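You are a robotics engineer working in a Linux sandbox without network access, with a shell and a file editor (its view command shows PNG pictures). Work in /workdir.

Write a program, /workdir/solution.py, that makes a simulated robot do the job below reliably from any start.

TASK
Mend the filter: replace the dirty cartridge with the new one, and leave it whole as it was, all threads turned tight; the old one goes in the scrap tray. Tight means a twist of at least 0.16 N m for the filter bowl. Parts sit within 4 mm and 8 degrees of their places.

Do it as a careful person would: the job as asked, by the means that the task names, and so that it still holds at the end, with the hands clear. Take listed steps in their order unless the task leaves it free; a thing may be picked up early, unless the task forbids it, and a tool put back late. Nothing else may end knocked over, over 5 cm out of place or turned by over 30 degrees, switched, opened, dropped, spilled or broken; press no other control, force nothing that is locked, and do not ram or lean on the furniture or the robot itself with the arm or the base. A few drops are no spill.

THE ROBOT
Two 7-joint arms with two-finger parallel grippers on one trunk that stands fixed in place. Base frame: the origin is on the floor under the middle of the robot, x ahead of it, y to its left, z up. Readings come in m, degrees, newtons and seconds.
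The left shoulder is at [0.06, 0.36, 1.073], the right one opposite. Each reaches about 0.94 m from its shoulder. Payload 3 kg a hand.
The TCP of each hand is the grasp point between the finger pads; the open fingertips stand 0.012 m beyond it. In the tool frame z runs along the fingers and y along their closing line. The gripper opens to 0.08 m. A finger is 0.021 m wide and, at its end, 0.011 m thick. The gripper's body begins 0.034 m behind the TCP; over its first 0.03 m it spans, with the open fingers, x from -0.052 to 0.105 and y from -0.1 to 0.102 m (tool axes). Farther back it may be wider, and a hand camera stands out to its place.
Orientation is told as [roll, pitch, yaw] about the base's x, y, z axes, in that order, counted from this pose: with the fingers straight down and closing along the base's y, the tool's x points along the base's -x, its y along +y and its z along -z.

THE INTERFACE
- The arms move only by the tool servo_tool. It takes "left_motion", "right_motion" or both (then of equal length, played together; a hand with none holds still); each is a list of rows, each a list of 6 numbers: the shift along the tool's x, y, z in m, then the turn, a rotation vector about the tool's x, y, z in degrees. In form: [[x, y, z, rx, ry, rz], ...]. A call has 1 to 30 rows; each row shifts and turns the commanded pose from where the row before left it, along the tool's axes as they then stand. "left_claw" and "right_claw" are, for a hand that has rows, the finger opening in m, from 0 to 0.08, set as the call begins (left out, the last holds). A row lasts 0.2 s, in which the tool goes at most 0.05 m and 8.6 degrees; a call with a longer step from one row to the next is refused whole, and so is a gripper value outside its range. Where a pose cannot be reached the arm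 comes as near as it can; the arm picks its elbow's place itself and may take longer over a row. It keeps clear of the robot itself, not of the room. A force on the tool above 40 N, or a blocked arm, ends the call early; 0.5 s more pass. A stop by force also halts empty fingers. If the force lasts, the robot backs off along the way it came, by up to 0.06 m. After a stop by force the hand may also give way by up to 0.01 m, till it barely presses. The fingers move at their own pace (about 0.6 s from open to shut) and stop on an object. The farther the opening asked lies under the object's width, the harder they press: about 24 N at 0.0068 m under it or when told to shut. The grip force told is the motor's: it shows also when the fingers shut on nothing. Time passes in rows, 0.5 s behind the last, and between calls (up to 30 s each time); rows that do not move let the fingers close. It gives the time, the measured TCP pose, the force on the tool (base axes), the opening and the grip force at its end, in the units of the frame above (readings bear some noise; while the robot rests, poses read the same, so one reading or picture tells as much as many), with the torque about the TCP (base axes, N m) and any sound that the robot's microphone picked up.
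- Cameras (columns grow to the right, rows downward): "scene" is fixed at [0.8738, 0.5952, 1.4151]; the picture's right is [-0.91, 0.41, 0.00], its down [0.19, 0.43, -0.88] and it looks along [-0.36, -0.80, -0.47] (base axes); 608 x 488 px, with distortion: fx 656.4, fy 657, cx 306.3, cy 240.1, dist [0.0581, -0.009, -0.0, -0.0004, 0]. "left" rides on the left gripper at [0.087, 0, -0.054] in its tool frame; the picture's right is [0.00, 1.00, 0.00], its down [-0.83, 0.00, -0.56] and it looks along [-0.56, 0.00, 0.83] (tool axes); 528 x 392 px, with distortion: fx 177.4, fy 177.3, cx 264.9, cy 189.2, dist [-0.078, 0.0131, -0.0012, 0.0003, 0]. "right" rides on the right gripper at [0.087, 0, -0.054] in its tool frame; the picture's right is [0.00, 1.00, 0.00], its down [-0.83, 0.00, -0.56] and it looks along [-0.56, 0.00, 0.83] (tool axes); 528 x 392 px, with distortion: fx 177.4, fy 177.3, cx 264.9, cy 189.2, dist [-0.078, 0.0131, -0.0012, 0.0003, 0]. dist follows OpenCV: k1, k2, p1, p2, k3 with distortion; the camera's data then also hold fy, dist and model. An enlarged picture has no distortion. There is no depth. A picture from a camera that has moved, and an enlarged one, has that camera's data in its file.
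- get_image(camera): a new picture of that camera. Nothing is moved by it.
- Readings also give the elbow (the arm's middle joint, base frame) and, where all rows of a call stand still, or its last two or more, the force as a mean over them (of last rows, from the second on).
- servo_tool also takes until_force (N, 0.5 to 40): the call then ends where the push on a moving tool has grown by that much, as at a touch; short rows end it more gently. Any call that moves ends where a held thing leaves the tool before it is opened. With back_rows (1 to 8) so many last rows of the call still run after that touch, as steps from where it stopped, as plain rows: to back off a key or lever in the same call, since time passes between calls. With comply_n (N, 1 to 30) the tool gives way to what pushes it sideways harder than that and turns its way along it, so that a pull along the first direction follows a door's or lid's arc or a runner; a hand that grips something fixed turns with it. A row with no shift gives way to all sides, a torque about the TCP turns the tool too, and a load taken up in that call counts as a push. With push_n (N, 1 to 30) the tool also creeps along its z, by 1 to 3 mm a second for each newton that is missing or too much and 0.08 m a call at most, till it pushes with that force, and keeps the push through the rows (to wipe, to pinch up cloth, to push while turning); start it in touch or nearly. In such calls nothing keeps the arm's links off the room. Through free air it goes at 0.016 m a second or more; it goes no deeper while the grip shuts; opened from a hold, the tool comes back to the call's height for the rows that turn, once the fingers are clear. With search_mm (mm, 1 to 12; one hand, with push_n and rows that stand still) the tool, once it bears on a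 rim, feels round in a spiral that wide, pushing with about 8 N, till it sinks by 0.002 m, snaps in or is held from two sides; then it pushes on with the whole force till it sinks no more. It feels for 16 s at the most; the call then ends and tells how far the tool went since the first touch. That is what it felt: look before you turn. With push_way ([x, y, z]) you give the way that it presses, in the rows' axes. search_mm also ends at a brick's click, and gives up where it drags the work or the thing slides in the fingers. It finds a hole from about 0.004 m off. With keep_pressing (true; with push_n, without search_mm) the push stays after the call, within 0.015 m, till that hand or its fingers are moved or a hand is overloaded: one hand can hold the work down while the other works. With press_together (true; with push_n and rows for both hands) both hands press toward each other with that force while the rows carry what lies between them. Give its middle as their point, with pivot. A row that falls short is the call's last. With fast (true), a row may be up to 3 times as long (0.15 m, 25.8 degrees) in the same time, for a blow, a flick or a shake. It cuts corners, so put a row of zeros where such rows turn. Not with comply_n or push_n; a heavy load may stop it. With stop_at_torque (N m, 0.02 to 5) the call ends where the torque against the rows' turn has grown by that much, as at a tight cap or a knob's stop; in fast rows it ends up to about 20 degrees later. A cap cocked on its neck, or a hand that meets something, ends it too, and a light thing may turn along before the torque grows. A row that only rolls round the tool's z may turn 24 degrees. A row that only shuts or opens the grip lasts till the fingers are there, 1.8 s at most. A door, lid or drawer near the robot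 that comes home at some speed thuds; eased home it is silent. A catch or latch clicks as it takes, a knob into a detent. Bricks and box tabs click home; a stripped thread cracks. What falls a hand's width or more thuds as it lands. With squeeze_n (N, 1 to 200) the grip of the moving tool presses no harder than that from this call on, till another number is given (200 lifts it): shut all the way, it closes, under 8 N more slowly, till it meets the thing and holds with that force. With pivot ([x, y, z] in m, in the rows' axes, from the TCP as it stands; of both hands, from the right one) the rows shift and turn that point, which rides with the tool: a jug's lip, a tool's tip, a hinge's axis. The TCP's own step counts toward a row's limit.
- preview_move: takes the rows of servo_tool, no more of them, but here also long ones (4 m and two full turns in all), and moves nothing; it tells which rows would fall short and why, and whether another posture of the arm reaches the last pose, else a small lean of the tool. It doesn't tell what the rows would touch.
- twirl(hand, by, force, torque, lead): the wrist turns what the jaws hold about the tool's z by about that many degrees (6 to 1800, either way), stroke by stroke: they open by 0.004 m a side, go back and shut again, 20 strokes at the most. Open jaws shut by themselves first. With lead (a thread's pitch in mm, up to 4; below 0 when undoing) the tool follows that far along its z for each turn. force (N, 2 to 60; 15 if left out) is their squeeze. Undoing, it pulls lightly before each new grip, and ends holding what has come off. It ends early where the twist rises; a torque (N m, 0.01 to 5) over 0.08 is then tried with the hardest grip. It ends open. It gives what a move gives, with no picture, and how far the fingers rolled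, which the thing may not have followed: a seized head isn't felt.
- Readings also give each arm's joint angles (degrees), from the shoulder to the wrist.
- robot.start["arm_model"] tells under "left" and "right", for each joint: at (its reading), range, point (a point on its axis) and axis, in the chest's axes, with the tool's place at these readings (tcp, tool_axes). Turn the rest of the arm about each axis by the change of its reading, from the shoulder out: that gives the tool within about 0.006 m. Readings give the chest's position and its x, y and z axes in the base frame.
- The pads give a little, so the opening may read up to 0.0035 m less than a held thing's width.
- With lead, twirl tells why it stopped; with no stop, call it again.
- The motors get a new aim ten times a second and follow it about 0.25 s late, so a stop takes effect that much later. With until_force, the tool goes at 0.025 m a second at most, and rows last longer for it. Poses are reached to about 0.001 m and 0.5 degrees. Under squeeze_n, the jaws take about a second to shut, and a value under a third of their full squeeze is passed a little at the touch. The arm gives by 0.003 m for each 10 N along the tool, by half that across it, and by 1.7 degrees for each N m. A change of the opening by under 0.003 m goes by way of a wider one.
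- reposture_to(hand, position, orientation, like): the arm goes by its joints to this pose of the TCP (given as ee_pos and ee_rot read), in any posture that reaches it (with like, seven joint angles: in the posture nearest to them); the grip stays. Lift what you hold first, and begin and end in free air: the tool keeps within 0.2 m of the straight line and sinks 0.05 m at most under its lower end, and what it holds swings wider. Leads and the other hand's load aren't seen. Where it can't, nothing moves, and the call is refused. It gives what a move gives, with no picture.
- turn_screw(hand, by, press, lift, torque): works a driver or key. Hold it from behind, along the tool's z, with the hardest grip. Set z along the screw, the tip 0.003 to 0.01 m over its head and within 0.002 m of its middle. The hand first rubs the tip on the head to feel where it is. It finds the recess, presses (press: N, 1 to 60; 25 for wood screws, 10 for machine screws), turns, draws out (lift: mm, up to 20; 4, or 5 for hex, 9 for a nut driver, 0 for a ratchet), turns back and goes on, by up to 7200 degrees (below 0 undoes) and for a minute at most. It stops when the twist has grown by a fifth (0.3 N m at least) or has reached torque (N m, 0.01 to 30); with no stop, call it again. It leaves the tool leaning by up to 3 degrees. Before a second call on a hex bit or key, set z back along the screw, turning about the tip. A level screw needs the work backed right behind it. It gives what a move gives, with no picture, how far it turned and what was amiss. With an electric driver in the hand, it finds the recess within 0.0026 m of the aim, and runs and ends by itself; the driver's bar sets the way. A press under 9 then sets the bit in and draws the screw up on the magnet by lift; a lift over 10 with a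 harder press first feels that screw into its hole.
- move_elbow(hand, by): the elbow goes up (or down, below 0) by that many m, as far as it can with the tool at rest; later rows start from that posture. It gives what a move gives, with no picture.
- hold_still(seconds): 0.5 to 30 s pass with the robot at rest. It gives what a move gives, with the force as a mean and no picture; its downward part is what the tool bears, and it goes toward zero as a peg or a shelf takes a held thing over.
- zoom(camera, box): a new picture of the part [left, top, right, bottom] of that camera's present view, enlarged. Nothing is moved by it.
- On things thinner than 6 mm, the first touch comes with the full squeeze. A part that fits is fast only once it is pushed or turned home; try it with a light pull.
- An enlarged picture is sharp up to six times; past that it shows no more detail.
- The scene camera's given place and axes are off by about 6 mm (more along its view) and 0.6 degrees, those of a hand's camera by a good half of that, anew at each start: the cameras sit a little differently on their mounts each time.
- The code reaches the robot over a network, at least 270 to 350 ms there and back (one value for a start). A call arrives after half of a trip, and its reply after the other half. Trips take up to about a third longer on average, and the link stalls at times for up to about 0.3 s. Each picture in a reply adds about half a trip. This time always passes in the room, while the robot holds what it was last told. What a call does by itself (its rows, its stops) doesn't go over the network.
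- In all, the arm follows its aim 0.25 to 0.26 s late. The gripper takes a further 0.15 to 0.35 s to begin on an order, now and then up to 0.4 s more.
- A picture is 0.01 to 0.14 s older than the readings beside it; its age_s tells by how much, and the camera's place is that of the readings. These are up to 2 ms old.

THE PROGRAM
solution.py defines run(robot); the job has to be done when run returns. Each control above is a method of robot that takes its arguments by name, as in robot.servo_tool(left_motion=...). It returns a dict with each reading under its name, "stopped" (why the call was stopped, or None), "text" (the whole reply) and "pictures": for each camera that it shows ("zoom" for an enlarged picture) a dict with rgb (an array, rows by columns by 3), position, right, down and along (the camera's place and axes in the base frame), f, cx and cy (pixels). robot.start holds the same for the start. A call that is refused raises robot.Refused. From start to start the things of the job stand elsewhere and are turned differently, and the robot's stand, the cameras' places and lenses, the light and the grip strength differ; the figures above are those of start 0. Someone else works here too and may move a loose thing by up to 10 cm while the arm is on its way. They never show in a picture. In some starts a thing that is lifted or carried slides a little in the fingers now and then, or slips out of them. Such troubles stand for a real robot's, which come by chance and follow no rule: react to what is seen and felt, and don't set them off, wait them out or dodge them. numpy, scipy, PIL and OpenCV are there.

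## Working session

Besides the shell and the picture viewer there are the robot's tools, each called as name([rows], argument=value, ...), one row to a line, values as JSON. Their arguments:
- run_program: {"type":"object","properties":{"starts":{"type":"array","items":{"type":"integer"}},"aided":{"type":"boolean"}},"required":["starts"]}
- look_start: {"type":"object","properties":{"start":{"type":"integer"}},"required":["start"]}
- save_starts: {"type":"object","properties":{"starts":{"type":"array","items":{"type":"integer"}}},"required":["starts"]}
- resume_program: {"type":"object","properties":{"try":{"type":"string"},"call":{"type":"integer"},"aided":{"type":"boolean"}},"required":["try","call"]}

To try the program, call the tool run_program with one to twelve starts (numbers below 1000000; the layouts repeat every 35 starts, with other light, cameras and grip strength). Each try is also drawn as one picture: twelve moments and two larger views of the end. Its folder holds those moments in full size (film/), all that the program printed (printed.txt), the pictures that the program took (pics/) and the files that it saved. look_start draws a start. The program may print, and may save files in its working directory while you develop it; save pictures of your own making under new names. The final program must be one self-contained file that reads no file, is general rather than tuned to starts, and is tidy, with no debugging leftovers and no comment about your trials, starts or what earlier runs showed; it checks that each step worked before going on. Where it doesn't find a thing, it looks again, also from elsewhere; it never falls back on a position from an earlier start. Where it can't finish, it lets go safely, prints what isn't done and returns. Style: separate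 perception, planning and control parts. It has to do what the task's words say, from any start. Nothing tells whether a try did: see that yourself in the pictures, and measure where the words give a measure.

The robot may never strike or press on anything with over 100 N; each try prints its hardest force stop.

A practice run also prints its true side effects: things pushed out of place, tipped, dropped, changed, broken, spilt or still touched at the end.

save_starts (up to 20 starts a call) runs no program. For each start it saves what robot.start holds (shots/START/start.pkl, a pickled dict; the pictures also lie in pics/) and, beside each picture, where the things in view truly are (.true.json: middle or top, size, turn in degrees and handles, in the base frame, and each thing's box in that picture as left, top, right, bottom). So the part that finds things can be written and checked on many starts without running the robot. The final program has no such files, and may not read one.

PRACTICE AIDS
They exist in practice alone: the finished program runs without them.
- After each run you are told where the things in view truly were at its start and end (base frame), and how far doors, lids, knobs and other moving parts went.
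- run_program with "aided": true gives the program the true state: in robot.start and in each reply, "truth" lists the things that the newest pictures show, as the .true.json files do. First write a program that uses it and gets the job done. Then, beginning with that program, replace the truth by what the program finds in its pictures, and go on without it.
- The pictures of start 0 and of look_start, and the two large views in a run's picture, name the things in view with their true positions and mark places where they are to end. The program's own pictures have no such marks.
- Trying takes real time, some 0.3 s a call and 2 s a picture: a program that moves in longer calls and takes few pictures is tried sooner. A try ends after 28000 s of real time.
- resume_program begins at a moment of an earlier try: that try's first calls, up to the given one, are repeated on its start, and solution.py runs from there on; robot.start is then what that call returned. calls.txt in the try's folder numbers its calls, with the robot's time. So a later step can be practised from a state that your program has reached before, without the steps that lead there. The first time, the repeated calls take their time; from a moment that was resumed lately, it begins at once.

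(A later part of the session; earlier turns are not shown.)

run_program(starts=[140,141,142,143,144,145,146,147,148,149,150,151], aided=true)

```text
start 140: the program ran to its end; ended at 392 s after 200 calls; force stops 0; side effects: none; picture: runs/033_start140/film.png
truly, at the start (base frame, m): cartridge middle [0.57, 0.037, 0.872], turned 19.0 degrees; filter bowl middle [0.74, -0.065, 0.91], turned -90.0 degrees; dirty cartridge middle [0.74, -0.065, 0.91], turned -90.0 degrees; scrap top [0.594, -0.085, 0.854], turned -70.0 degrees; blue t-shirt middle [0.632, 0.219, 0.876]; scrap tray middle [0.594, -0.085, 0.861], turned -70.0 degrees; cup pallet middle [0.85, 0.395, 0.875], turned -90.0 degrees
truly, at the end (base frame, m): cartridge middle [0.741, -0.065, 0.91], turned 19.0 degrees; filter bowl middle [0.74, -0.065, 0.91], turned -63.0 degrees; dirty cartridge middle [0.593, -0.087, 0.876], turned -89.0 degrees; scrap top [0.594, -0.085, 0.854], turned -70.0 degrees; scrap tray middle [0.594, -0.085, 0.861], turned -70.0 degrees; blue t-shirt middle [0.632, 0.219, 0.876]
The filter is mended.

start 141: the program ran to its end; ended at 446 s after 228 calls; force stops 0; side effects: none; picture: runs/033_start141/film.png
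truly, at the start (base frame, m): cartridge middle [0.434, 0.1, 0.872], turned -12.0 degrees; filter bowl middle [0.64, -0.015, 0.91], turned -90.0 degrees; dirty cartridge middle [0.64, -0.015, 0.91], turned -90.0 degrees; scrap top [0.493, -0.054, 0.854], turned -20.0 degrees; scrap tray middle [0.493, -0.054, 0.861], turned -20.0 degrees; blue t-shirt middle [0.532, 0.269, 0.876]
truly, at the end (base frame, m): cartridge middle [0.64, -0.016, 0.91], turned -13.0 degrees; filter bowl middle [0.64, -0.015, 0.91], turned -139.0 degrees; dirty cartridge middle [0.493, -0.054, 0.876], turned -135.0 degrees; scrap top [0.493, -0.054, 0.854], turned -20.0 degrees; scrap tray middle [0.493, -0.054, 0.861], turned -20.0 degrees; blue t-shirt middle [0.532, 0.269, 0.876]
Setback: the bowl doesn't show where it was.
The filter is mended.

start 142: the program ran to its end; ended at 406 s after 202 calls; force stops 0; side effects: none; picture: runs/033_start142/film.png
truly, at the start (base frame, m): cartridge middle [0.661, -0.012, 0.872], turned 18.0 degrees; filter bowl middle [0.74, -0.115, 0.91], turned -90.0 degrees; dirty cartridge middle [0.74, -0.115, 0.91], turned -90.0 degrees; scrap top [0.596, -0.128, 0.854], turned -88.0 degrees; blue t-shirt middle [0.632, 0.169, 0.876]; scrap tray middle [0.596, -0.128, 0.861], turned -88.0 degrees
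truly, at the end (base frame, m): cartridge middle [0.739, -0.115, 0.91], turned 4.0 degrees; filter bowl middle [0.74, -0.115, 0.91], turned -67.0 degrees; dirty cartridge middle [0.597, -0.128, 0.876], turned -89.0 degrees; scrap top [0.596, -0.128, 0.854], turned -88.0 degrees; scrap tray middle [0.596, -0.128, 0.861], turned -88.0 degrees; blue t-shirt middle [0.632, 0.169, 0.876]
The filter is mended.

start 143: the program ran to its end; ended at 410 s after 199 calls; force stops 0; side effects: none; picture: runs/033_start143/film.png
truly, at the start (base frame, m): cartridge middle [0.602, -0.036, 0.872], turned -176.0 degrees; filter bowl middle [0.64, 0.035, 0.91], turned -90.0 degrees; dirty cartridge middle [0.64, 0.035, 0.91], turned -90.0 degrees; scrap top [0.475, 0.009, 0.854], turned -97.0 degrees; blue t-shirt middle [0.532, 0.319, 0.876]; scrap tray middle [0.475, 0.009, 0.861], turned -97.0 degrees
truly, at the end (base frame, m): cartridge middle [0.64, 0.036, 0.91], turned -177.0 degrees; filter bowl middle [0.64, 0.035, 0.91], turned -65.0 degrees; dirty cartridge middle [0.475, 0.009, 0.876], turned -91.0 degrees; scrap top [0.475, 0.009, 0.854], turned -97.0 degrees; scrap tray middle [0.475, 0.009, 0.861], turned -97.0 degrees; blue t-shirt middle [0.532, 0.319, 0.876]
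The filter is mended.

start 144: the program ran to its end; ended at 424 s after 213 calls; force stops 0; side effects: none; picture: runs/033_start144/film.png
truly, at the start (base frame, m): cartridge middle [0.531, 0.065, 0.872], turned -58.0 degrees; filter bowl middle [0.69, -0.065, 0.91], turned -90.0 degrees; dirty cartridge middle [0.69, -0.065, 0.91], turned -90.0 degrees; scrap top [0.539, -0.073, 0.854], turned -32.0 degrees; blue t-shirt middle [0.582, 0.219, 0.876]; scrap tray middle [0.539, -0.073, 0.861], turned -32.0 degrees; cup pallet middle [0.8, 0.395, 0.875], turned -90.0 degrees
truly, at the end (base frame, m): cartridge middle [0.69, -0.065, 0.91], turned -65.0 degrees; filter bowl middle [0.69, -0.065, 0.91], turned -125.0 degrees; dirty cartridge middle [0.538, -0.073, 0.876], turned -90.0 degrees; scrap top [0.539, -0.073, 0.854], turned -32.0 degrees; scrap tray middle [0.539, -0.073, 0.861], turned -32.0 degrees; blue t-shirt middle [0.582, 0.219, 0.876]
Setback: the new cartridge doesn't show where it was.
The filter is mended.

start 145: the program ran to its end; ended at 444 s after 223 calls; force stops 0; side effects: none; picture: runs/033_start145/film.png
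truly, at the start (base frame, m): cartridge middle [0.727, -0.17, 0.872], turned -34.0 degrees; filter bowl middle [0.79, -0.115, 0.91], turned -90.0 degrees; dirty cartridge middle [0.79, -0.115, 0.91], turned -90.0 degrees; scrap top [0.63, -0.129, 0.854], turned -97.0 degrees; blue t-shirt middle [0.682, 0.169, 0.876]; scrap tray middle [0.63, -0.129, 0.861], turned -97.0 degrees
truly, at the end (base frame, m): cartridge middle [0.791, -0.115, 0.91], turned -33.0 degrees; filter bowl middle [0.79, -0.115, 0.91], turned -65.0 degrees; dirty cartridge middle [0.632, -0.13, 0.876], turned -75.0 degrees; scrap top [0.63, -0.129, 0.854], turned -97.0 degrees; scrap tray middle [0.63, -0.129, 0.861], turned -97.0 degrees; blue t-shirt middle [0.682, 0.169, 0.876]
Setback: the bowl doesn't show where it was.
The filter is mended.

start 146: the program ran to its end; ended at 381 s after 185 calls; force stops 0; side effects: none; picture: runs/033_start146/film.png
truly, at the start (base frame, m): cartridge middle [0.564, 0.05, 0.872], turned 164.0 degrees; filter bowl middle [0.74, -0.015, 0.91], turned -90.0 degrees; dirty cartridge middle [0.74, -0.015, 0.91], turned -90.0 degrees; scrap top [0.595, -0.063, 0.854], turned -89.0 degrees; blue t-shirt middle [0.632, 0.269, 0.876]; scrap tray middle [0.595, -0.063, 0.861], turned -89.0 degrees
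truly, at the end (base frame, m): cartridge middle [0.741, -0.015, 0.91], turned 164.0 degrees; filter bowl middle [0.74, -0.015, 0.91], turned -64.0 degrees; dirty cartridge middle [0.594, -0.064, 0.876], turned -105.0 degrees; scrap top [0.595, -0.063, 0.854], turned -89.0 degrees; scrap tray middle [0.595, -0.063, 0.861], turned -89.0 degrees; blue t-shirt middle [0.632, 0.269, 0.876]
The filter is mended.

start 147: the program ran to its end; ended at 384 s after 186 calls; force stops 0; side effects: none; picture: runs/033_start147/film.png
truly, at the start (base frame, m): cartridge middle [0.71, 0.018, 0.872], turned 112.0 degrees; filter bowl middle [0.69, -0.115, 0.91], turned -90.0 degrees; dirty cartridge middle [0.69, -0.115, 0.91], turned -90.0 degrees; scrap top [0.549, -0.114, 0.854], turned -34.0 degrees; blue t-shirt middle [0.582, 0.169, 0.876]; scrap tray middle [0.549, -0.114, 0.861], turned -34.0 degrees; cup pallet middle [0.8, 0.345, 0.875], turned -90.0 degrees
truly, at the end (base frame, m): cartridge middle [0.69, -0.114, 0.91], turned 91.0 degrees; filter bowl middle [0.69, -0.115, 0.91], turned -168.0 degrees; dirty cartridge middle [0.547, -0.114, 0.876], turned -90.0 degrees; scrap top [0.549, -0.114, 0.854], turned -34.0 degrees; scrap tray middle [0.549, -0.114, 0.861], turned -34.0 degrees; blue t-shirt middle [0.582, 0.169, 0.876]
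The filter is mended.

start 148: the program ran to its end; ended at 394 s after 196 calls; force stops 0; side effects: none; picture: runs/033_start148/film.png
truly, at the start (base frame, m): cartridge middle [0.668, 0.171, 0.872], turned 73.0 degrees; filter bowl middle [0.74, 0.085, 0.91], turned -90.0 degrees; dirty cartridge middle [0.74, 0.085, 0.91], turned -90.0 degrees; scrap top [0.605, 0.034, 0.854], turned -91.0 degrees; blue t-shirt middle [0.633, 0.369, 0.876]; scrap tray middle [0.605, 0.034, 0.861], turned -91.0 degrees
truly, at the end (base frame, m): cartridge middle [0.74, 0.085, 0.91], turned 75.0 degrees; filter bowl middle [0.74, 0.085, 0.91], turned -94.0 degrees; dirty cartridge middle [0.605, 0.034, 0.876], turned -120.0 degrees; scrap top [0.605, 0.034, 0.854], turned -91.0 degrees; scrap tray middle [0.605, 0.034, 0.861], turned -91.0 degrees; blue t-shirt middle [0.633, 0.369, 0.876]
The filter is mended.

start 149: the program ran to its end; ended at 392 s after 194 calls; force stops 0; side effects: none; picture: runs/033_start149/film.png
truly, at the start (base frame, m): cartridge middle [0.744, 0.107, 0.872], turned 22.0 degrees; filter bowl middle [0.69, -0.015, 0.91], turned -90.0 degrees; dirty cartridge middle [0.69, -0.015, 0.91], turned -90.0 degrees; scrap top [0.535, -0.01, 0.854], turned -75.0 degrees; blue t-shirt middle [0.582, 0.269, 0.876]; scrap tray middle [0.535, -0.01, 0.861], turned -75.0 degrees; cup pallet middle [0.8, 0.445, 0.875], turned -90.0 degrees
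truly, at the end (base frame, m): cartridge middle [0.691, -0.015, 0.91], turned 22.0 degrees; filter bowl middle [0.69, -0.015, 0.91], turned -35.0 degrees; dirty cartridge middle [0.533, -0.012, 0.876], turned -90.0 degrees; scrap top [0.535, -0.01, 0.854], turned -75.0 degrees; scrap tray middle [0.535, -0.01, 0.861], turned -75.0 degrees; blue t-shirt middle [0.582, 0.269, 0.876]
The filter is mended.

start 150: the program ran to its end; ended at 433 s after 222 calls; force stops 0; side effects: none; picture: runs/033_start150/film.png
truly, at the start (base frame, m): cartridge middle [0.692, -0.023, 0.872], turned -111.0 degrees; filter bowl middle [0.69, -0.115, 0.91], turned -90.0 degrees; dirty cartridge middle [0.69, -0.115, 0.91], turned -90.0 degrees; scrap top [0.53, -0.125, 0.854], turned 16.0 degrees; blue t-shirt middle [0.582, 0.169, 0.876]; scrap tray middle [0.53, -0.125, 0.861], turned 16.0 degrees; cup pallet middle [0.8, 0.345, 0.875], turned -90.0 degrees
truly, at the end (base frame, m): cartridge middle [0.689, -0.114, 0.91], turned -97.0 degrees; filter bowl middle [0.69, -0.115, 0.91], turned -83.0 degrees; dirty cartridge middle [0.528, -0.125, 0.876], turned -107.0 degrees; scrap top [0.53, -0.125, 0.854], turned 16.0 degrees; scrap tray middle [0.53, -0.125, 0.861], turned 16.0 degrees; blue t-shirt middle [0.582, 0.169, 0.876]
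Setback: the bowl doesn't show where it was.
The filter is mended.

start 151: the program ran to its end; ended at 404 s after 202 calls; force stops 0; side effects: none; picture: runs/033_start151/film.png
truly, at the start (base frame, m): cartridge middle [0.55, 0.12, 0.872], turned -161.0 degrees; filter bowl middle [0.69, 0.035, 0.91], turned -90.0 degrees; dirty cartridge middle [0.69, 0.035, 0.91], turned -90.0 degrees; scrap top [0.532, -0.021, 0.854], turned 70.0 degrees; blue t-shirt middle [0.583, 0.319, 0.876]; scrap tray middle [0.532, -0.021, 0.861], turned 70.0 degrees; cup pallet middle [0.8, 0.495, 0.875], turned -90.0 degrees
truly, at the end (base frame, m): cartridge middle [0.69, 0.035, 0.91], turned -161.0 degrees; filter bowl middle [0.69, 0.035, 0.91], turned -78.0 degrees; dirty cartridge middle [0.532, -0.024, 0.876], turned -90.0 degrees; scrap top [0.532, -0.021, 0.854], turned 70.0 degrees; scrap tray middle [0.532, -0.021, 0.861], turned 70.0 degrees; blue t-shirt middle [0.583, 0.319, 0.876]
The filter is mended.
```

```bash
cd /workdir; cat mk.sh; ls; wc -l src/*.py; ./mk.sh; wc -l solution.py; cmp sol.py solution.py && echo same
```

```text
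#!/bin/sh
cd /workdir
cat src/*.py > sol.py
cat sol.py "$@" > solution.py
python -m pyflakes sol.py 2>/dev/null; python -c "import solution" ; rm -f log.txt
cfg.py
data.py
dbg.py
dims.py
drop.py
e1.py
e2.py
e3.py
e4.py
e5.py
e6.py
e7.py
e8.py
e9.py
fb.py
fd.py
flaky.py
fr.py
fs.py
fv.py
fv2.py
lg.sh
lib0.py
mk.sh
mont.py
pics
runs
see.py
shots
sol.py
solution.py
src
start0
summ.py
t_100.py
t_1010.py
t_creep.py
t_fing.py
t_full.py
t_hand.py
t_inv.py
t_p19.py
t_p80.py
t_p80b.py
t_p80c.py
t_pl.py
t_plan.py
t_seat.py
t_tray.py
top.py
tv.py
v
   83 src/a_head.py
  416 src/b_see.py
  339 src/c_plan.py
  105 src/d_ctl.py
  547 src/e_job.py
 1490 total
1490 solution.py
same
```

```bash
cd /workdir; cat src/a_head.py src/b_see.py
```

```text
"""Replace the filter's dirty cartridge with the new one.

The file has four parts: perception (pictures to poses), planning (poses to hand poses),
control (hand poses to robot calls) and the job, which strings them together and checks each step.
Lengths are in metres, angles in degrees, and places are in the robot's base frame.
"""
from collections import namedtuple
from dataclasses import dataclass, replace
from functools import cached_property
from heapq import heappop, heappush
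from itertools import islice, product

import cv2
import numpy as np
from scipy import ndimage
from scipy.spatial import cKDTree
from scipy.spatial.transform import Rotation

UP = np.array([0.0, 0.0, 1.0])
CORNERS = np.array(list(product((-1, 1), repeat=3)))


def dot(a, b):
    return np.sum(a * b, axis=-1)


def length(v):
    return np.linalg.norm(v, axis=-1)


def unit(v):
    return v / np.maximum(length(v), 1e-9)[..., None]


def apart(a, b):
    """Distance between places as seen from above."""
    return length((np.asarray(a) - b)[..., :2])


def at_height(place, z):
    return np.array([place[0], place[1], z])


def heading(degrees):
    """Level unit vectors at the given angles from the base's x."""
    angle = np.radians(degrees)
    return np.stack([np.cos(angle), np.sin(angle), np.zeros_like(angle)], axis=-1)


def bearing(v):
    return np.degrees(np.arctan2(v[1], v[0]))


def wrap(degrees):
    return (degrees + 180) % 360 - 180


def turn(vector):
    """The matrix of a rotation vector."""
    return Rotation.from_rotvec(vector, degrees=True).as_matrix()


def swing(a, b):
    """The rotation vector of the shortest turn from one direction to another; from down to up, about x."""
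    normal = np.cross(a, b)
    about = unit(normal) if length(normal) > 1e-6 else heading(0.0)
    return about * np.degrees(np.arctan2(length(normal), a @ b))


def lattice(middle, reach, step):
    """Evenly spaced points in a box about a middle, indexed by x, y and z."""
    ticks = [np.arange(-round(half / step), round(half / step) + 1) * step for half in reach]
    return middle + np.stack(np.meshgrid(*ticks, indexing="ij"), axis=-1)


class Setback(Exception):
    """A step didn't work out. The job looks again and goes on from what it sees."""


class Failure(Exception):
    """The job can't go on."""


# ======================================================================================
# Perception
# ======================================================================================

# An edge of a round part at which `colour` ends. A rim lies at one height along the axis, between
# a flat face (1 or -1: the way it looks along the axis) and a wall (1: outer wall, -1: bore).
# An edge with face 0 is the side line of a wall and runs over several heights. Where the face and
# the wall both show, a rim is a crease, at which only the "shade" changes, either way.
Edge = namedtuple("Edge", "colour radius height face wall bore_depth face_hidden", defaults=(1, 0.0, False))

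# A round part. `bands` are the heights of its rings of `colour`. Its support is how much of its outline
# a picture bears out, as a share of the `distinct` part of it; from `least_support` on, it counts as seen.
Shape = namedtuple("Shape", "radius length colour bands edges clear least_support distinct", defaults=(1.0,))

CARTRIDGE = Shape(
    radius=0.01545, length=0.044, colour="blue", bands=(-0.020, 0.020), clear=False, least_support=0.62,
    edges=[edge for end in (1, -1) for edge in (
        Edge("blue", 0.01545, 0.022 * end, end),
        Edge("blue", 0.01545, 0.0175 * end, -end, face_hidden=True),
        Edge("blue", 0.0081, 0.022 * end, end, wall=-1, bore_depth=0.004),
        Edge("shade", 0.01545, 0.022 * end, end),
        Edge("shade", 0.0081, 0.022 * end, end, wall=-1))])
BOWL = Shape(
    radius=0.026, length=0.060, colour="black", bands=(-0.024,), clear=True, least_support=0.55,
    edges=[Edge("black", 0.026, -0.030, -1),
           Edge("black", 0.026, -0.0174, 1),
           Edge("black", 0.0221, -0.030, -1, wall=-1, bore_depth=0.0126),
           Edge("black", 0.0221, -0.0174, 1, wall=-1, bore_depth=0.0126),
           Edge("black", 0.026, np.linspace(-0.028, -0.020, 4), 0),
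           Edge("tint", 0.0242, 0.027, 1),
           Edge("tint", 0.0245, np.linspace(-0.010, 0.024, 8), 0)])
FILLED_BOWL = BOWL._replace(least_support=0.57, distinct=0.85, edges=[edge for edge in BOWL.edges if edge.wall > 0])
CLOSED_FILTER = BOWL._replace(clear=False, least_support=0.62,
                              edges=FILLED_BOWL.edges + [edge for edge in CARTRIDGE.edges if edge.colour == "blue"])

SEAT_HEIGHT = 0.060    # middle of the seated cartridge, and of the tight bowl, over the table
PEG_HEIGHT = 0.054     # top of the peg that the cartridge slips over
WORK_AREA = np.array([0.30, 0.42, 0.0])   # how far from the filter things are looked for
TRAY_HEIGHT = 0.022
TRAY_FLOOR = 0.004
TRAY_RED = 0.55        # log of red over green
MOST_CAST = 0.3        # how red a white thing may look in coloured light
FAIR_SUPPORT = 0.70    # needed to believe in a part where none was expected
PLAIN_SUPPORT = 0.76   # a part that is borne out this well needs no further look
EDGE_CONTRAST = {"blue": 0.35, "black": 0.45, "tint": 0.08, "shade": 0.25}
EDGE_WEIGHT = {"blue": 1.0, "black": 1.0, "tint": 0.3, "shade": 0.7}

Tray = namedtuple("Tray", "centre axes half whole")


@dataclass(frozen=True)
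class Pose:
    """Middle and axis of a round part, and its support in the picture that showed it."""
    centre: np.ndarray
    axis: np.ndarray
    support: float = 0.0

    @property
    def tilt(self):
        return length(swing(self.axis, UP))

    def extent(self, shape):
        """Half the size of the part along the base's axes."""
        return shape.length / 2 * abs(self.axis) + shape.radius * np.sqrt(np.maximum(1 - self.axis ** 2, 0))


def best_of(*poses):
    return max(filter(None, poses), key=lambda pose: pose.support, default=None)


def is_plain(pose):
    return bool(pose) and pose.support >= PLAIN_SUPPORT


def mirrored(shape, pose):
    """The pose with the first band in the same place and the rest of the part on its other side."""
    return Pose(pose.centre + 2 * shape.bands[0] * pose.axis, -pose.axis)


class Lens:
    """Where points appear in a camera's picture."""

    def __init__(self, picture, eye, axes):
        self.eye, self.axes = eye, axes
        self.focal = np.array([picture["f"], picture.get("fy", picture["f"])])
        self.middle = np.array([picture["cx"], picture["cy"]])
        self.dist = np.asarray(picture.get("dist", np.zeros(5)), float)
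        self.size = np.array(picture["rgb"].shape[1::-1])

    def pixels(self, points):
        local = (points - self.eye) @ self.axes.T
        depth = np.maximum(local[..., 2], 1e-4)
        x, y = local[..., 0] / depth, local[..., 1] / depth
        k1, k2, p1, p2, k3 = self.dist
        r2 = np.minimum(x * x + y * y, 4.0)
        gain = 1 + r2 * (k1 + r2 * (k2 + r2 * k3))
        bent = np.stack([x * gain + 2 * p1 * x * y + p2 * (r2 + 2 * x * x),
                         y * gain + 2 * p2 * x * y + p1 * (r2 + 2 * y * y)], axis=-1)
        return bent * self.focal + self.middle

    def pixel_size(self, point):
        return length(point - self.eye) / self.focal[0]


def picture_axes(picture):
    return np.array([picture[key] for key in ("right", "down", "along")], float)


class View(Lens):
    """A picture. Its colours are log ratios, so the steps between them don't depend on the light."""

    def __init__(self, picture, eye):
        super().__init__(picture, eye, picture_axes(picture))
        smooth = cv2.GaussianBlur(np.asarray(picture["rgb"], np.float32), (0, 0), 0.7)
        self.layers = cv2.split(smooth)
        red, green, blue = cv2.split(np.log(smooth + 12))
        most, least = np.maximum.reduce([red, green, blue]), np.minimum.reduce([red, green, blue])
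        self.colours = {"blue": blue - (red + green) / 2, "red": red - (green + blue) / 2, "tint": green - red,
                        "dark": -(red + green + blue) / 3, "black": -most - 0.7 * (most - least)}

    def sample(self, image, points):
        """The values of an image where the points appear; NaN outside it."""
        pixels = self.pixels(points)
        return ndimage.map_coordinates(image, [pixels[..., 1], pixels[..., 0]], order=1, cval=np.nan)

    def step(self, image, points, normals, gap):
        return self.sample(image, points - gap * normals) - self.sample(image, points + gap * normals)

    def colour_drop(self, colour, points, normals, gap):
        """How much a colour falls across edge points; 1 is a plain edge."""
        if colour == "shade":
            drop = np.hypot(*(self.step(self.colours[name], points, normals, gap) for name in ("blue", "dark")))
        else:
            drop = self.step(self.colours[colour], points, normals, gap)
        return drop / EDGE_CONTRAST[colour]


def outline(shape, eye, centres, axes, spokes):
    """For each edge of a shape in many poses: colour, points, outward normals and which points show."""
    centre, axis = centres[:, None], axes[:, None]
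    toward = eye - centre - dot(eye - centre, axis)[..., None] * axis
    front = unit(toward)
    flank = np.cross(axis, front)
    for edge in shape.edges:
        if edge.face:
            angle, height = (np.arange(spokes)[None] + 0.5) * 2 * np.pi / spokes, edge.height
        else:
            grazing = np.arccos(edge.radius / np.maximum(length(toward), edge.radius))
            angle, height = grazing * np.repeat([1, -1], len(edge.height)), np.tile(edge.height, 2)[:, None]
        radial = np.cos(angle)[..., None] * front + np.sin(angle)[..., None] * flank
        points = centre + height * axis + edge.radius * radial
        ray = unit(eye - points)
        rise = dot(ray, axis)
        wall_shows, face_shows = edge.wall * dot(ray, radial) > 0, edge.face * rise > 0
        if not edge.face:
            shows = np.ones_like(wall_shows)
        elif edge.colour == "shade":
            shows = wall_shows & face_shows
        elif edge.wall < 0:
            run = (ray - rise[..., None] * axis) / np.where(abs(rise) < 1e-3, 1e-3, rise)[..., None]
            far_end = edge.radius * radial - edge.face * edge.bore_depth * run
            shows = (length(far_end) < edge.radius - 0.001) & (face_shows | shape.clear)
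        else:
            shows = (wall_shows & ~face_shows) if edge.face_hidden else (wall_shows != face_shows)
        normals = unit(np.cross(np.cross(axis, radial) if edge.face else axis, ray))
        normals *= np.sign(dot(normals, edge.wall * radial + edge.face * axis))[..., None]
        yield edge.colour, points, normals, shows


def band_cover(view, shape, centres, axis):
    """How well narrow patches of the shape's colour cover its bands, for many places."""
    span = int(np.clip(0.025 / view.pixel_size(centres.mean(axis=0)), 5, 201)) | 1
    patches = cv2.morphologyEx(view.colours[shape.colour], cv2.MORPH_TOPHAT, np.ones((span, span), np.uint8))
    patches = np.minimum(patches, 1.5 * EDGE_CONTRAST[shape.colour])
    ring = heading(np.arange(0, 360, 45))[:, :2] @ np.linalg.svd(axis[None])[2][1:] * (shape.radius - 0.002)
    return sum(np.nan_to_num(view.sample(patches, centres + height * axis + spoke))
               for height in shape.bands for spoke in ring)


def best_guesses(view, shape, stances, count, spacing):
    """The distinct poses whose outlines match a picture best. A stance is an axis with many places."""
    centres, axes = [], []
    for axis, places in stances:
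        places = places.reshape(-1, 3)
        likely = np.argsort(-band_cover(view, shape, places, axis))[:max(400, len(places) // 50)]
        centres.append(places[likely])
        axes.append(np.tile(axis, (len(likely), 1)))
    centres, axes = np.vstack(centres), np.vstack(axes)
    matched, shown = 0, 0
    for colour, points, normals, shows in outline(shape, view.eye, centres, axes, 16):
        drop = np.nan_to_num(view.colour_drop(colour, points, normals, 0.002))
        matched += np.sum(np.clip(drop, -1, 1) * shows, axis=1)
        shown += np.sum(shows, axis=1)
    score, guesses = matched / shown, []
    while len(guesses) < count and score.max() > 0.25:
        best = score.argmax()
        guesses.append(Pose(centres[best], axes[best], score[best]))
        aside = length(np.cross(centres - centres[best], unit(centres[best] - view.eye)))
        score[(aside < spacing) & (dot(axes, axes[best]) > 0.7)] = 0
    return guesses


def nearest_edges(view, colour, points, normals, window, gap):
    """How far along its normal each outline point is from a fitting edge, and how plain that edge is."""
    shifts = np.linspace(-window, window, 41)
    normals = normals[:, None]
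    probes = points[:, None] + shifts[:, None] * normals
    drop = view.colour_drop(colour, probes, normals, 2 * gap)
    change = np.nan_to_num(sum(view.step(layer, probes, normals, gap) ** 2 for layer in view.layers))
    peaks = np.clip(np.nan_to_num(drop), 0, 1) * (change >= ndimage.maximum_filter1d(change, 9, axis=1))
    best = np.argmax(np.minimum(peaks, 0.6) * (1 - 0.6 * abs(shifts / window)), axis=1)
    strength = peaks[np.arange(len(best)), best]
    return shifts[best], np.where(strength > 0.3, strength, 0)


def fit_pose(view, shape, guess, first_window):
    """Moves a guessed pose until its outline lies on the picture's edges, looking ever less far for them."""
    pixel = view.pixel_size(guess.centre)
    gap, noise = max(0.0003, pixel), max(0.0003, 0.7 * pixel)
    tilt_axes = np.linalg.svd(guess.axis[None])[2][1:]
    prior = np.array([0.03] * 3 + [np.radians(5)] * 2) ** -2.0
    state, pose = np.zeros(5), guess
    for window in np.geomspace(first_window, 2.5 * noise, 6):
        rows, misses, strengths, weights = [], [], [], []
        for colour, points, normals, shows in outline(shape, view.eye, pose.centre[None], pose.axis[None], 48):
            points, normals = points[shows], normals[shows]
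            miss, strength = nearest_edges(view, colour, points, normals, window, gap)
            rows.append(np.hstack([normals, np.cross(points - pose.centre, normals) @ tilt_axes.T]))
            misses.append(miss)
            strengths.append(strength)
            weights.append(np.full(len(miss), EDGE_WEIGHT[colour]))
        rows, misses, strengths, weights = map(np.concatenate, (rows, misses, strengths, weights))
        step = np.zeros(5)
        for scale in np.maximum(window / np.arange(1, 5), noise):
            trust = weights * strengths / (1 + ((misses - rows @ step) / scale) ** 2) ** 2 / (3 * noise) ** 2
            step = np.linalg.solve(rows.T * trust @ rows + np.diag(prior), rows.T * trust @ misses - prior * state)
        state += step
        borne_out = np.average((strengths > 0) & (abs(misses - rows @ step) < 2 * noise), weights=weights)
        pose = Pose(guess.centre + state[:3], turn(np.degrees(state[3:] @ tilt_axes)) @ guess.axis,
                    borne_out / shape.distinct)
    return pose


def match_near(view, shape, expected, reach):
    """The part's pose within a box about the expected one, or None."""
    column, box = lattice(expected.centre, reach * UP, 0.001), lattice(expected.centre, reach, 0.002)
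    first, second = 8 * np.linalg.svd(expected.axis[None])[2][1:]
    tilted = [(turn(tilt) @ expected.axis, box) for tilt in (first, -first, second, -second)]
    fits = [fit_pose(view, shape, guess, window)
            for stances, count, window in (([(expected.axis, column)], 2, 0.0015),
                                           ([(expected.axis, box)], 3, 0.002), (tilted, 3, 0.004))
            for guess in best_guesses(view, shape, stances, count, 0.0015)]
    best = max(fits, key=lambda pose: pose.support - 0.01 * length(swing(pose.axis, expected.axis)), default=None)
    if best is None or best.support < shape.least_support:
        return None
    return replace(best, axis=-best.axis) if shape is CARTRIDGE and best.axis[2] < 0 else best


def resting_stances(shape, foot):
    """Yields sets of ways in which a part may rest near the filter's foot: standing, fallen, propped up."""
    table, on_filter = lattice(foot, WORK_AREA, 0.003), lattice(foot + 0.04 * UP, (0.045, 0.045, 0.012), 0.003)
    propped = [lattice(foot + 0.01 * UP, WORK_AREA, 0.004), on_filter[::2, ::2, ::2] + 0.01 * UP]
    most = 90 if shape is CARTRIDGE else 180
    for tilts, step, floors in (((0,), 360, [table, on_filter]), ((90, 180), 15, [table, on_filter]),
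                                ((22, 45, 68, 90, 112, 135, 158), 30, propped)):
        axes = [turn(tilt * level) @ UP for tilt in tilts if tilt <= most
                for level in heading(np.arange(0, 1 if tilt == 180 else 180 if tilt == most else 360, step))]
        yield [(axis, floor + Pose(foot, axis).extent(shape)[2] * UP) for axis in axes for floor in floors]


def pleats_are_brown(view, pose):
    """Whether a cartridge is the dirty one; None where its pleats don't show."""
    toward = unit(view.eye - pose.centre)
    end = pose.axis if toward @ pose.axis > 0 else -pose.axis
    if toward @ end > 0.96:
        return None
    front = unit(toward - (toward @ end) * end)
    spokes = heading(np.linspace(-45, 45, 9))[:, None, :2] @ np.array([front, np.cross(end, front)])
    pleats = pose.centre + 0.0145 * spokes + np.linspace(-0.012, 0.008, 6)[:, None] * end
    red, dark = view.colours["red"], view.colours["dark"]
    brightest = np.median(red[dark <= np.percentile(dark, 15)])
    cast = brightest if abs(brightest) < MOST_CAST else 0
    return bool(np.median(np.nan_to_num(view.sample(red, pleats))) - cast > 0.24)


def find_tray(view, foot):
    """The largest red rectangle on the table, or None."""
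    cells = lattice(foot + TRAY_HEIGHT * UP, WORK_AREA, 0.002)[:, :, 0]
    red = -view.sample(view.colours["tint"], cells)
    labels, count = ndimage.label(np.nan_to_num(red) > TRAY_RED)
    if not count:
        return None
    blob = labels == np.bincount(labels.ravel())[1:].argmax() + 1
    middle, size, angle = cv2.minAreaRect(np.float32(cells[blob][:, :2] * 1000))
    half = np.array(size) / 2000
    if half.min() < 0.02:
        return None
    cut = np.isnan(red[ndimage.binary_dilation(blob, iterations=2)]).any()
    return Tray(at_height(np.array(middle) / 1000, foot[2] + TRAY_FLOOR), heading(np.array([angle, angle + 90])),
                half, whole=not cut and half.min() > 0.035)


class TableMap:
    """Which parts of the table about the filter have been seen bare."""
    CELL = 0.004

    def __init__(self, foot):
        self.foot = foot
        self.cells = lattice(foot, WORK_AREA, self.CELL)[:, :, 0]
        self.bare = np.zeros(self.cells.shape[:2], bool)
        self.hose_votes = np.zeros(180)

    def add(self, view, rows):
        """Takes in the first so many rows of a picture."""
        blue, red, dark = (view.sample(view.colours[name][:rows], self.cells) for name in ("blue", "red", "dark"))
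        seen = np.isfinite(dark)
        near = seen & (apart(self.cells, self.foot) < 0.15)
        if near.any():
            blue, red, dark = (np.nan_to_num(layer - np.median(layer[near])) for layer in (blue, red, dark))
            smooth = np.hypot(*np.gradient(dark)) < 0.08
            self.bare |= seen & smooth & (abs(blue) < 0.08) & (abs(red) < 0.08) & (dark < 0.4)
        hoses = self.foot + 0.016 * UP + np.multiply.outer((-0.052, -0.046, 0.046, 0.052), heading(np.arange(180)))
        self.hose_votes += np.nan_to_num(view.sample(view.colours["blue"][:rows], hoses)).sum(axis=0)

    def hose_bearing(self):
        """The way in which the filter's two blue hoses stand out from its block."""
        return float(ndimage.uniform_filter1d(self.hose_votes, 9, mode="wrap").argmax())

    def depth_in(self, region):
        return ndimage.distance_transform_edt(np.pad(region, 1))[1:-1, 1:-1] * self.CELL

    def room(self):
        """For each cell of the bare stretch about the filter, the distance to that stretch's edge."""
        room = self.depth_in(self.bare)
        stretches = ndimage.label(room > 0.012)[0]
        return room * np.isin(stretches, stretches[(apart(self.cells, self.foot) < 0.12) & (stretches > 0)])

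    def inland(self):
        """For each cell, the distance to the table's outline as far as that has been seen."""
        table = np.uint8(self.room() > 0)
        if table.any():
            cv2.fillConvexPoly(table, cv2.convexHull(cv2.findNonZero(table)), 1)
        return self.depth_in(table)

    def clutter(self):
        """Places on which something stands, or may."""
        return self.cells[::2, ::2][~self.bare[::2, ::2]]


def camera_shift(sightings):
    """The hand camera's error of place (tool axes) and the true place of a thing that it saw from
    several sides, with the worst miss. A sighting is the tool's axes and where the thing appeared."""
    rows = np.vstack([np.hstack([-axes, np.eye(3)]) for axes, _ in sightings] + [0.05 * np.eye(3, 6)])
    seen = np.concatenate([place for _, place in sightings] + [np.zeros(3)])
    answer = np.linalg.lstsq(rows, seen, rcond=None)[0]
    return answer[:3], answer[3:], abs(rows @ answer - seen)[:-3].max()


class Camera:
    """A camera of the robot; that of a hand rides on its arm."""

    def __init__(self, robot, name, arm=None):
        self.robot, self.name, self.arm = robot, name, arm
        self.shift, self.latest = np.zeros(3), None
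        self.picture = robot.get_image(camera=name)["pictures"][name]
        origin, axes = self._carrier()
        self.mount = (self.picture["position"] - origin) @ axes, picture_axes(self.picture) @ axes

    def _carrier(self):
        return (self.arm.position, self.arm.axes) if self.arm else (np.zeros(3), np.eye(3))

    def _view(self, reply, key):
        self.latest = View(reply["pictures"][key], self.lens().eye)
        return self.latest

    def lens(self):
        origin, axes = self._carrier()
        return Lens(self.picture, origin + axes @ (self.mount[0] + self.shift), self.mount[1] @ axes.T)

    def clear_rows(self):
        """How many rows of the picture are clear of the fingers."""
        lens = self.lens()
        if not self.arm:
            return int(lens.size[1])
        return int(lens.pixels(self.arm.position + self.arm.axes @ [0.016, 0, 0.016])[1])

    def whole(self):
        return self._view(self.robot.get_image(camera=self.name), self.name)

    def zoom(self, low, high):
        return self._view(self.robot.zoom(camera=self.name, box=[int(v) for v in (*low, *high)]), "zoom")

    def sweep(self):
        """Pictures that are sharp enough to search, and together cover what the camera sees."""
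        if not self.arm:
            yield self.whole()
            return
        width, rows = self.lens().size[0], self.clear_rows()
        for left in (0.03, 0.40):
            yield self.zoom((left * width, 0), ((left + 0.57) * width, rows))

    def confirm(self, shape, expected, reach):
        """The part's pose in an enlarged picture if it is within reach of the expected one, else None."""
        lens, reach = self.lens(), np.broadcast_to(reach, 3)
        corners = lens.pixels(expected.centre + CORNERS * (expected.extent(shape) + reach))
        low, high = np.maximum(corners.min(axis=0), 0), np.minimum(corners.max(axis=0), lens.size)
        return match_near(self.zoom(low, high), shape, expected, reach) if np.all(high - low > 12) else None

    def guesses(self, shape, stance_sets):
        """Yields rough poses that are worth a closer look, trying the sets of stances in turn."""
        views = list(self.sweep())
        for stances in stance_sets:
            found = [guess for view in views for guess in best_guesses(view, shape, stances, 4, shape.radius)]
            yield from sorted(found, key=lambda pose: -pose.support)[:5]
```

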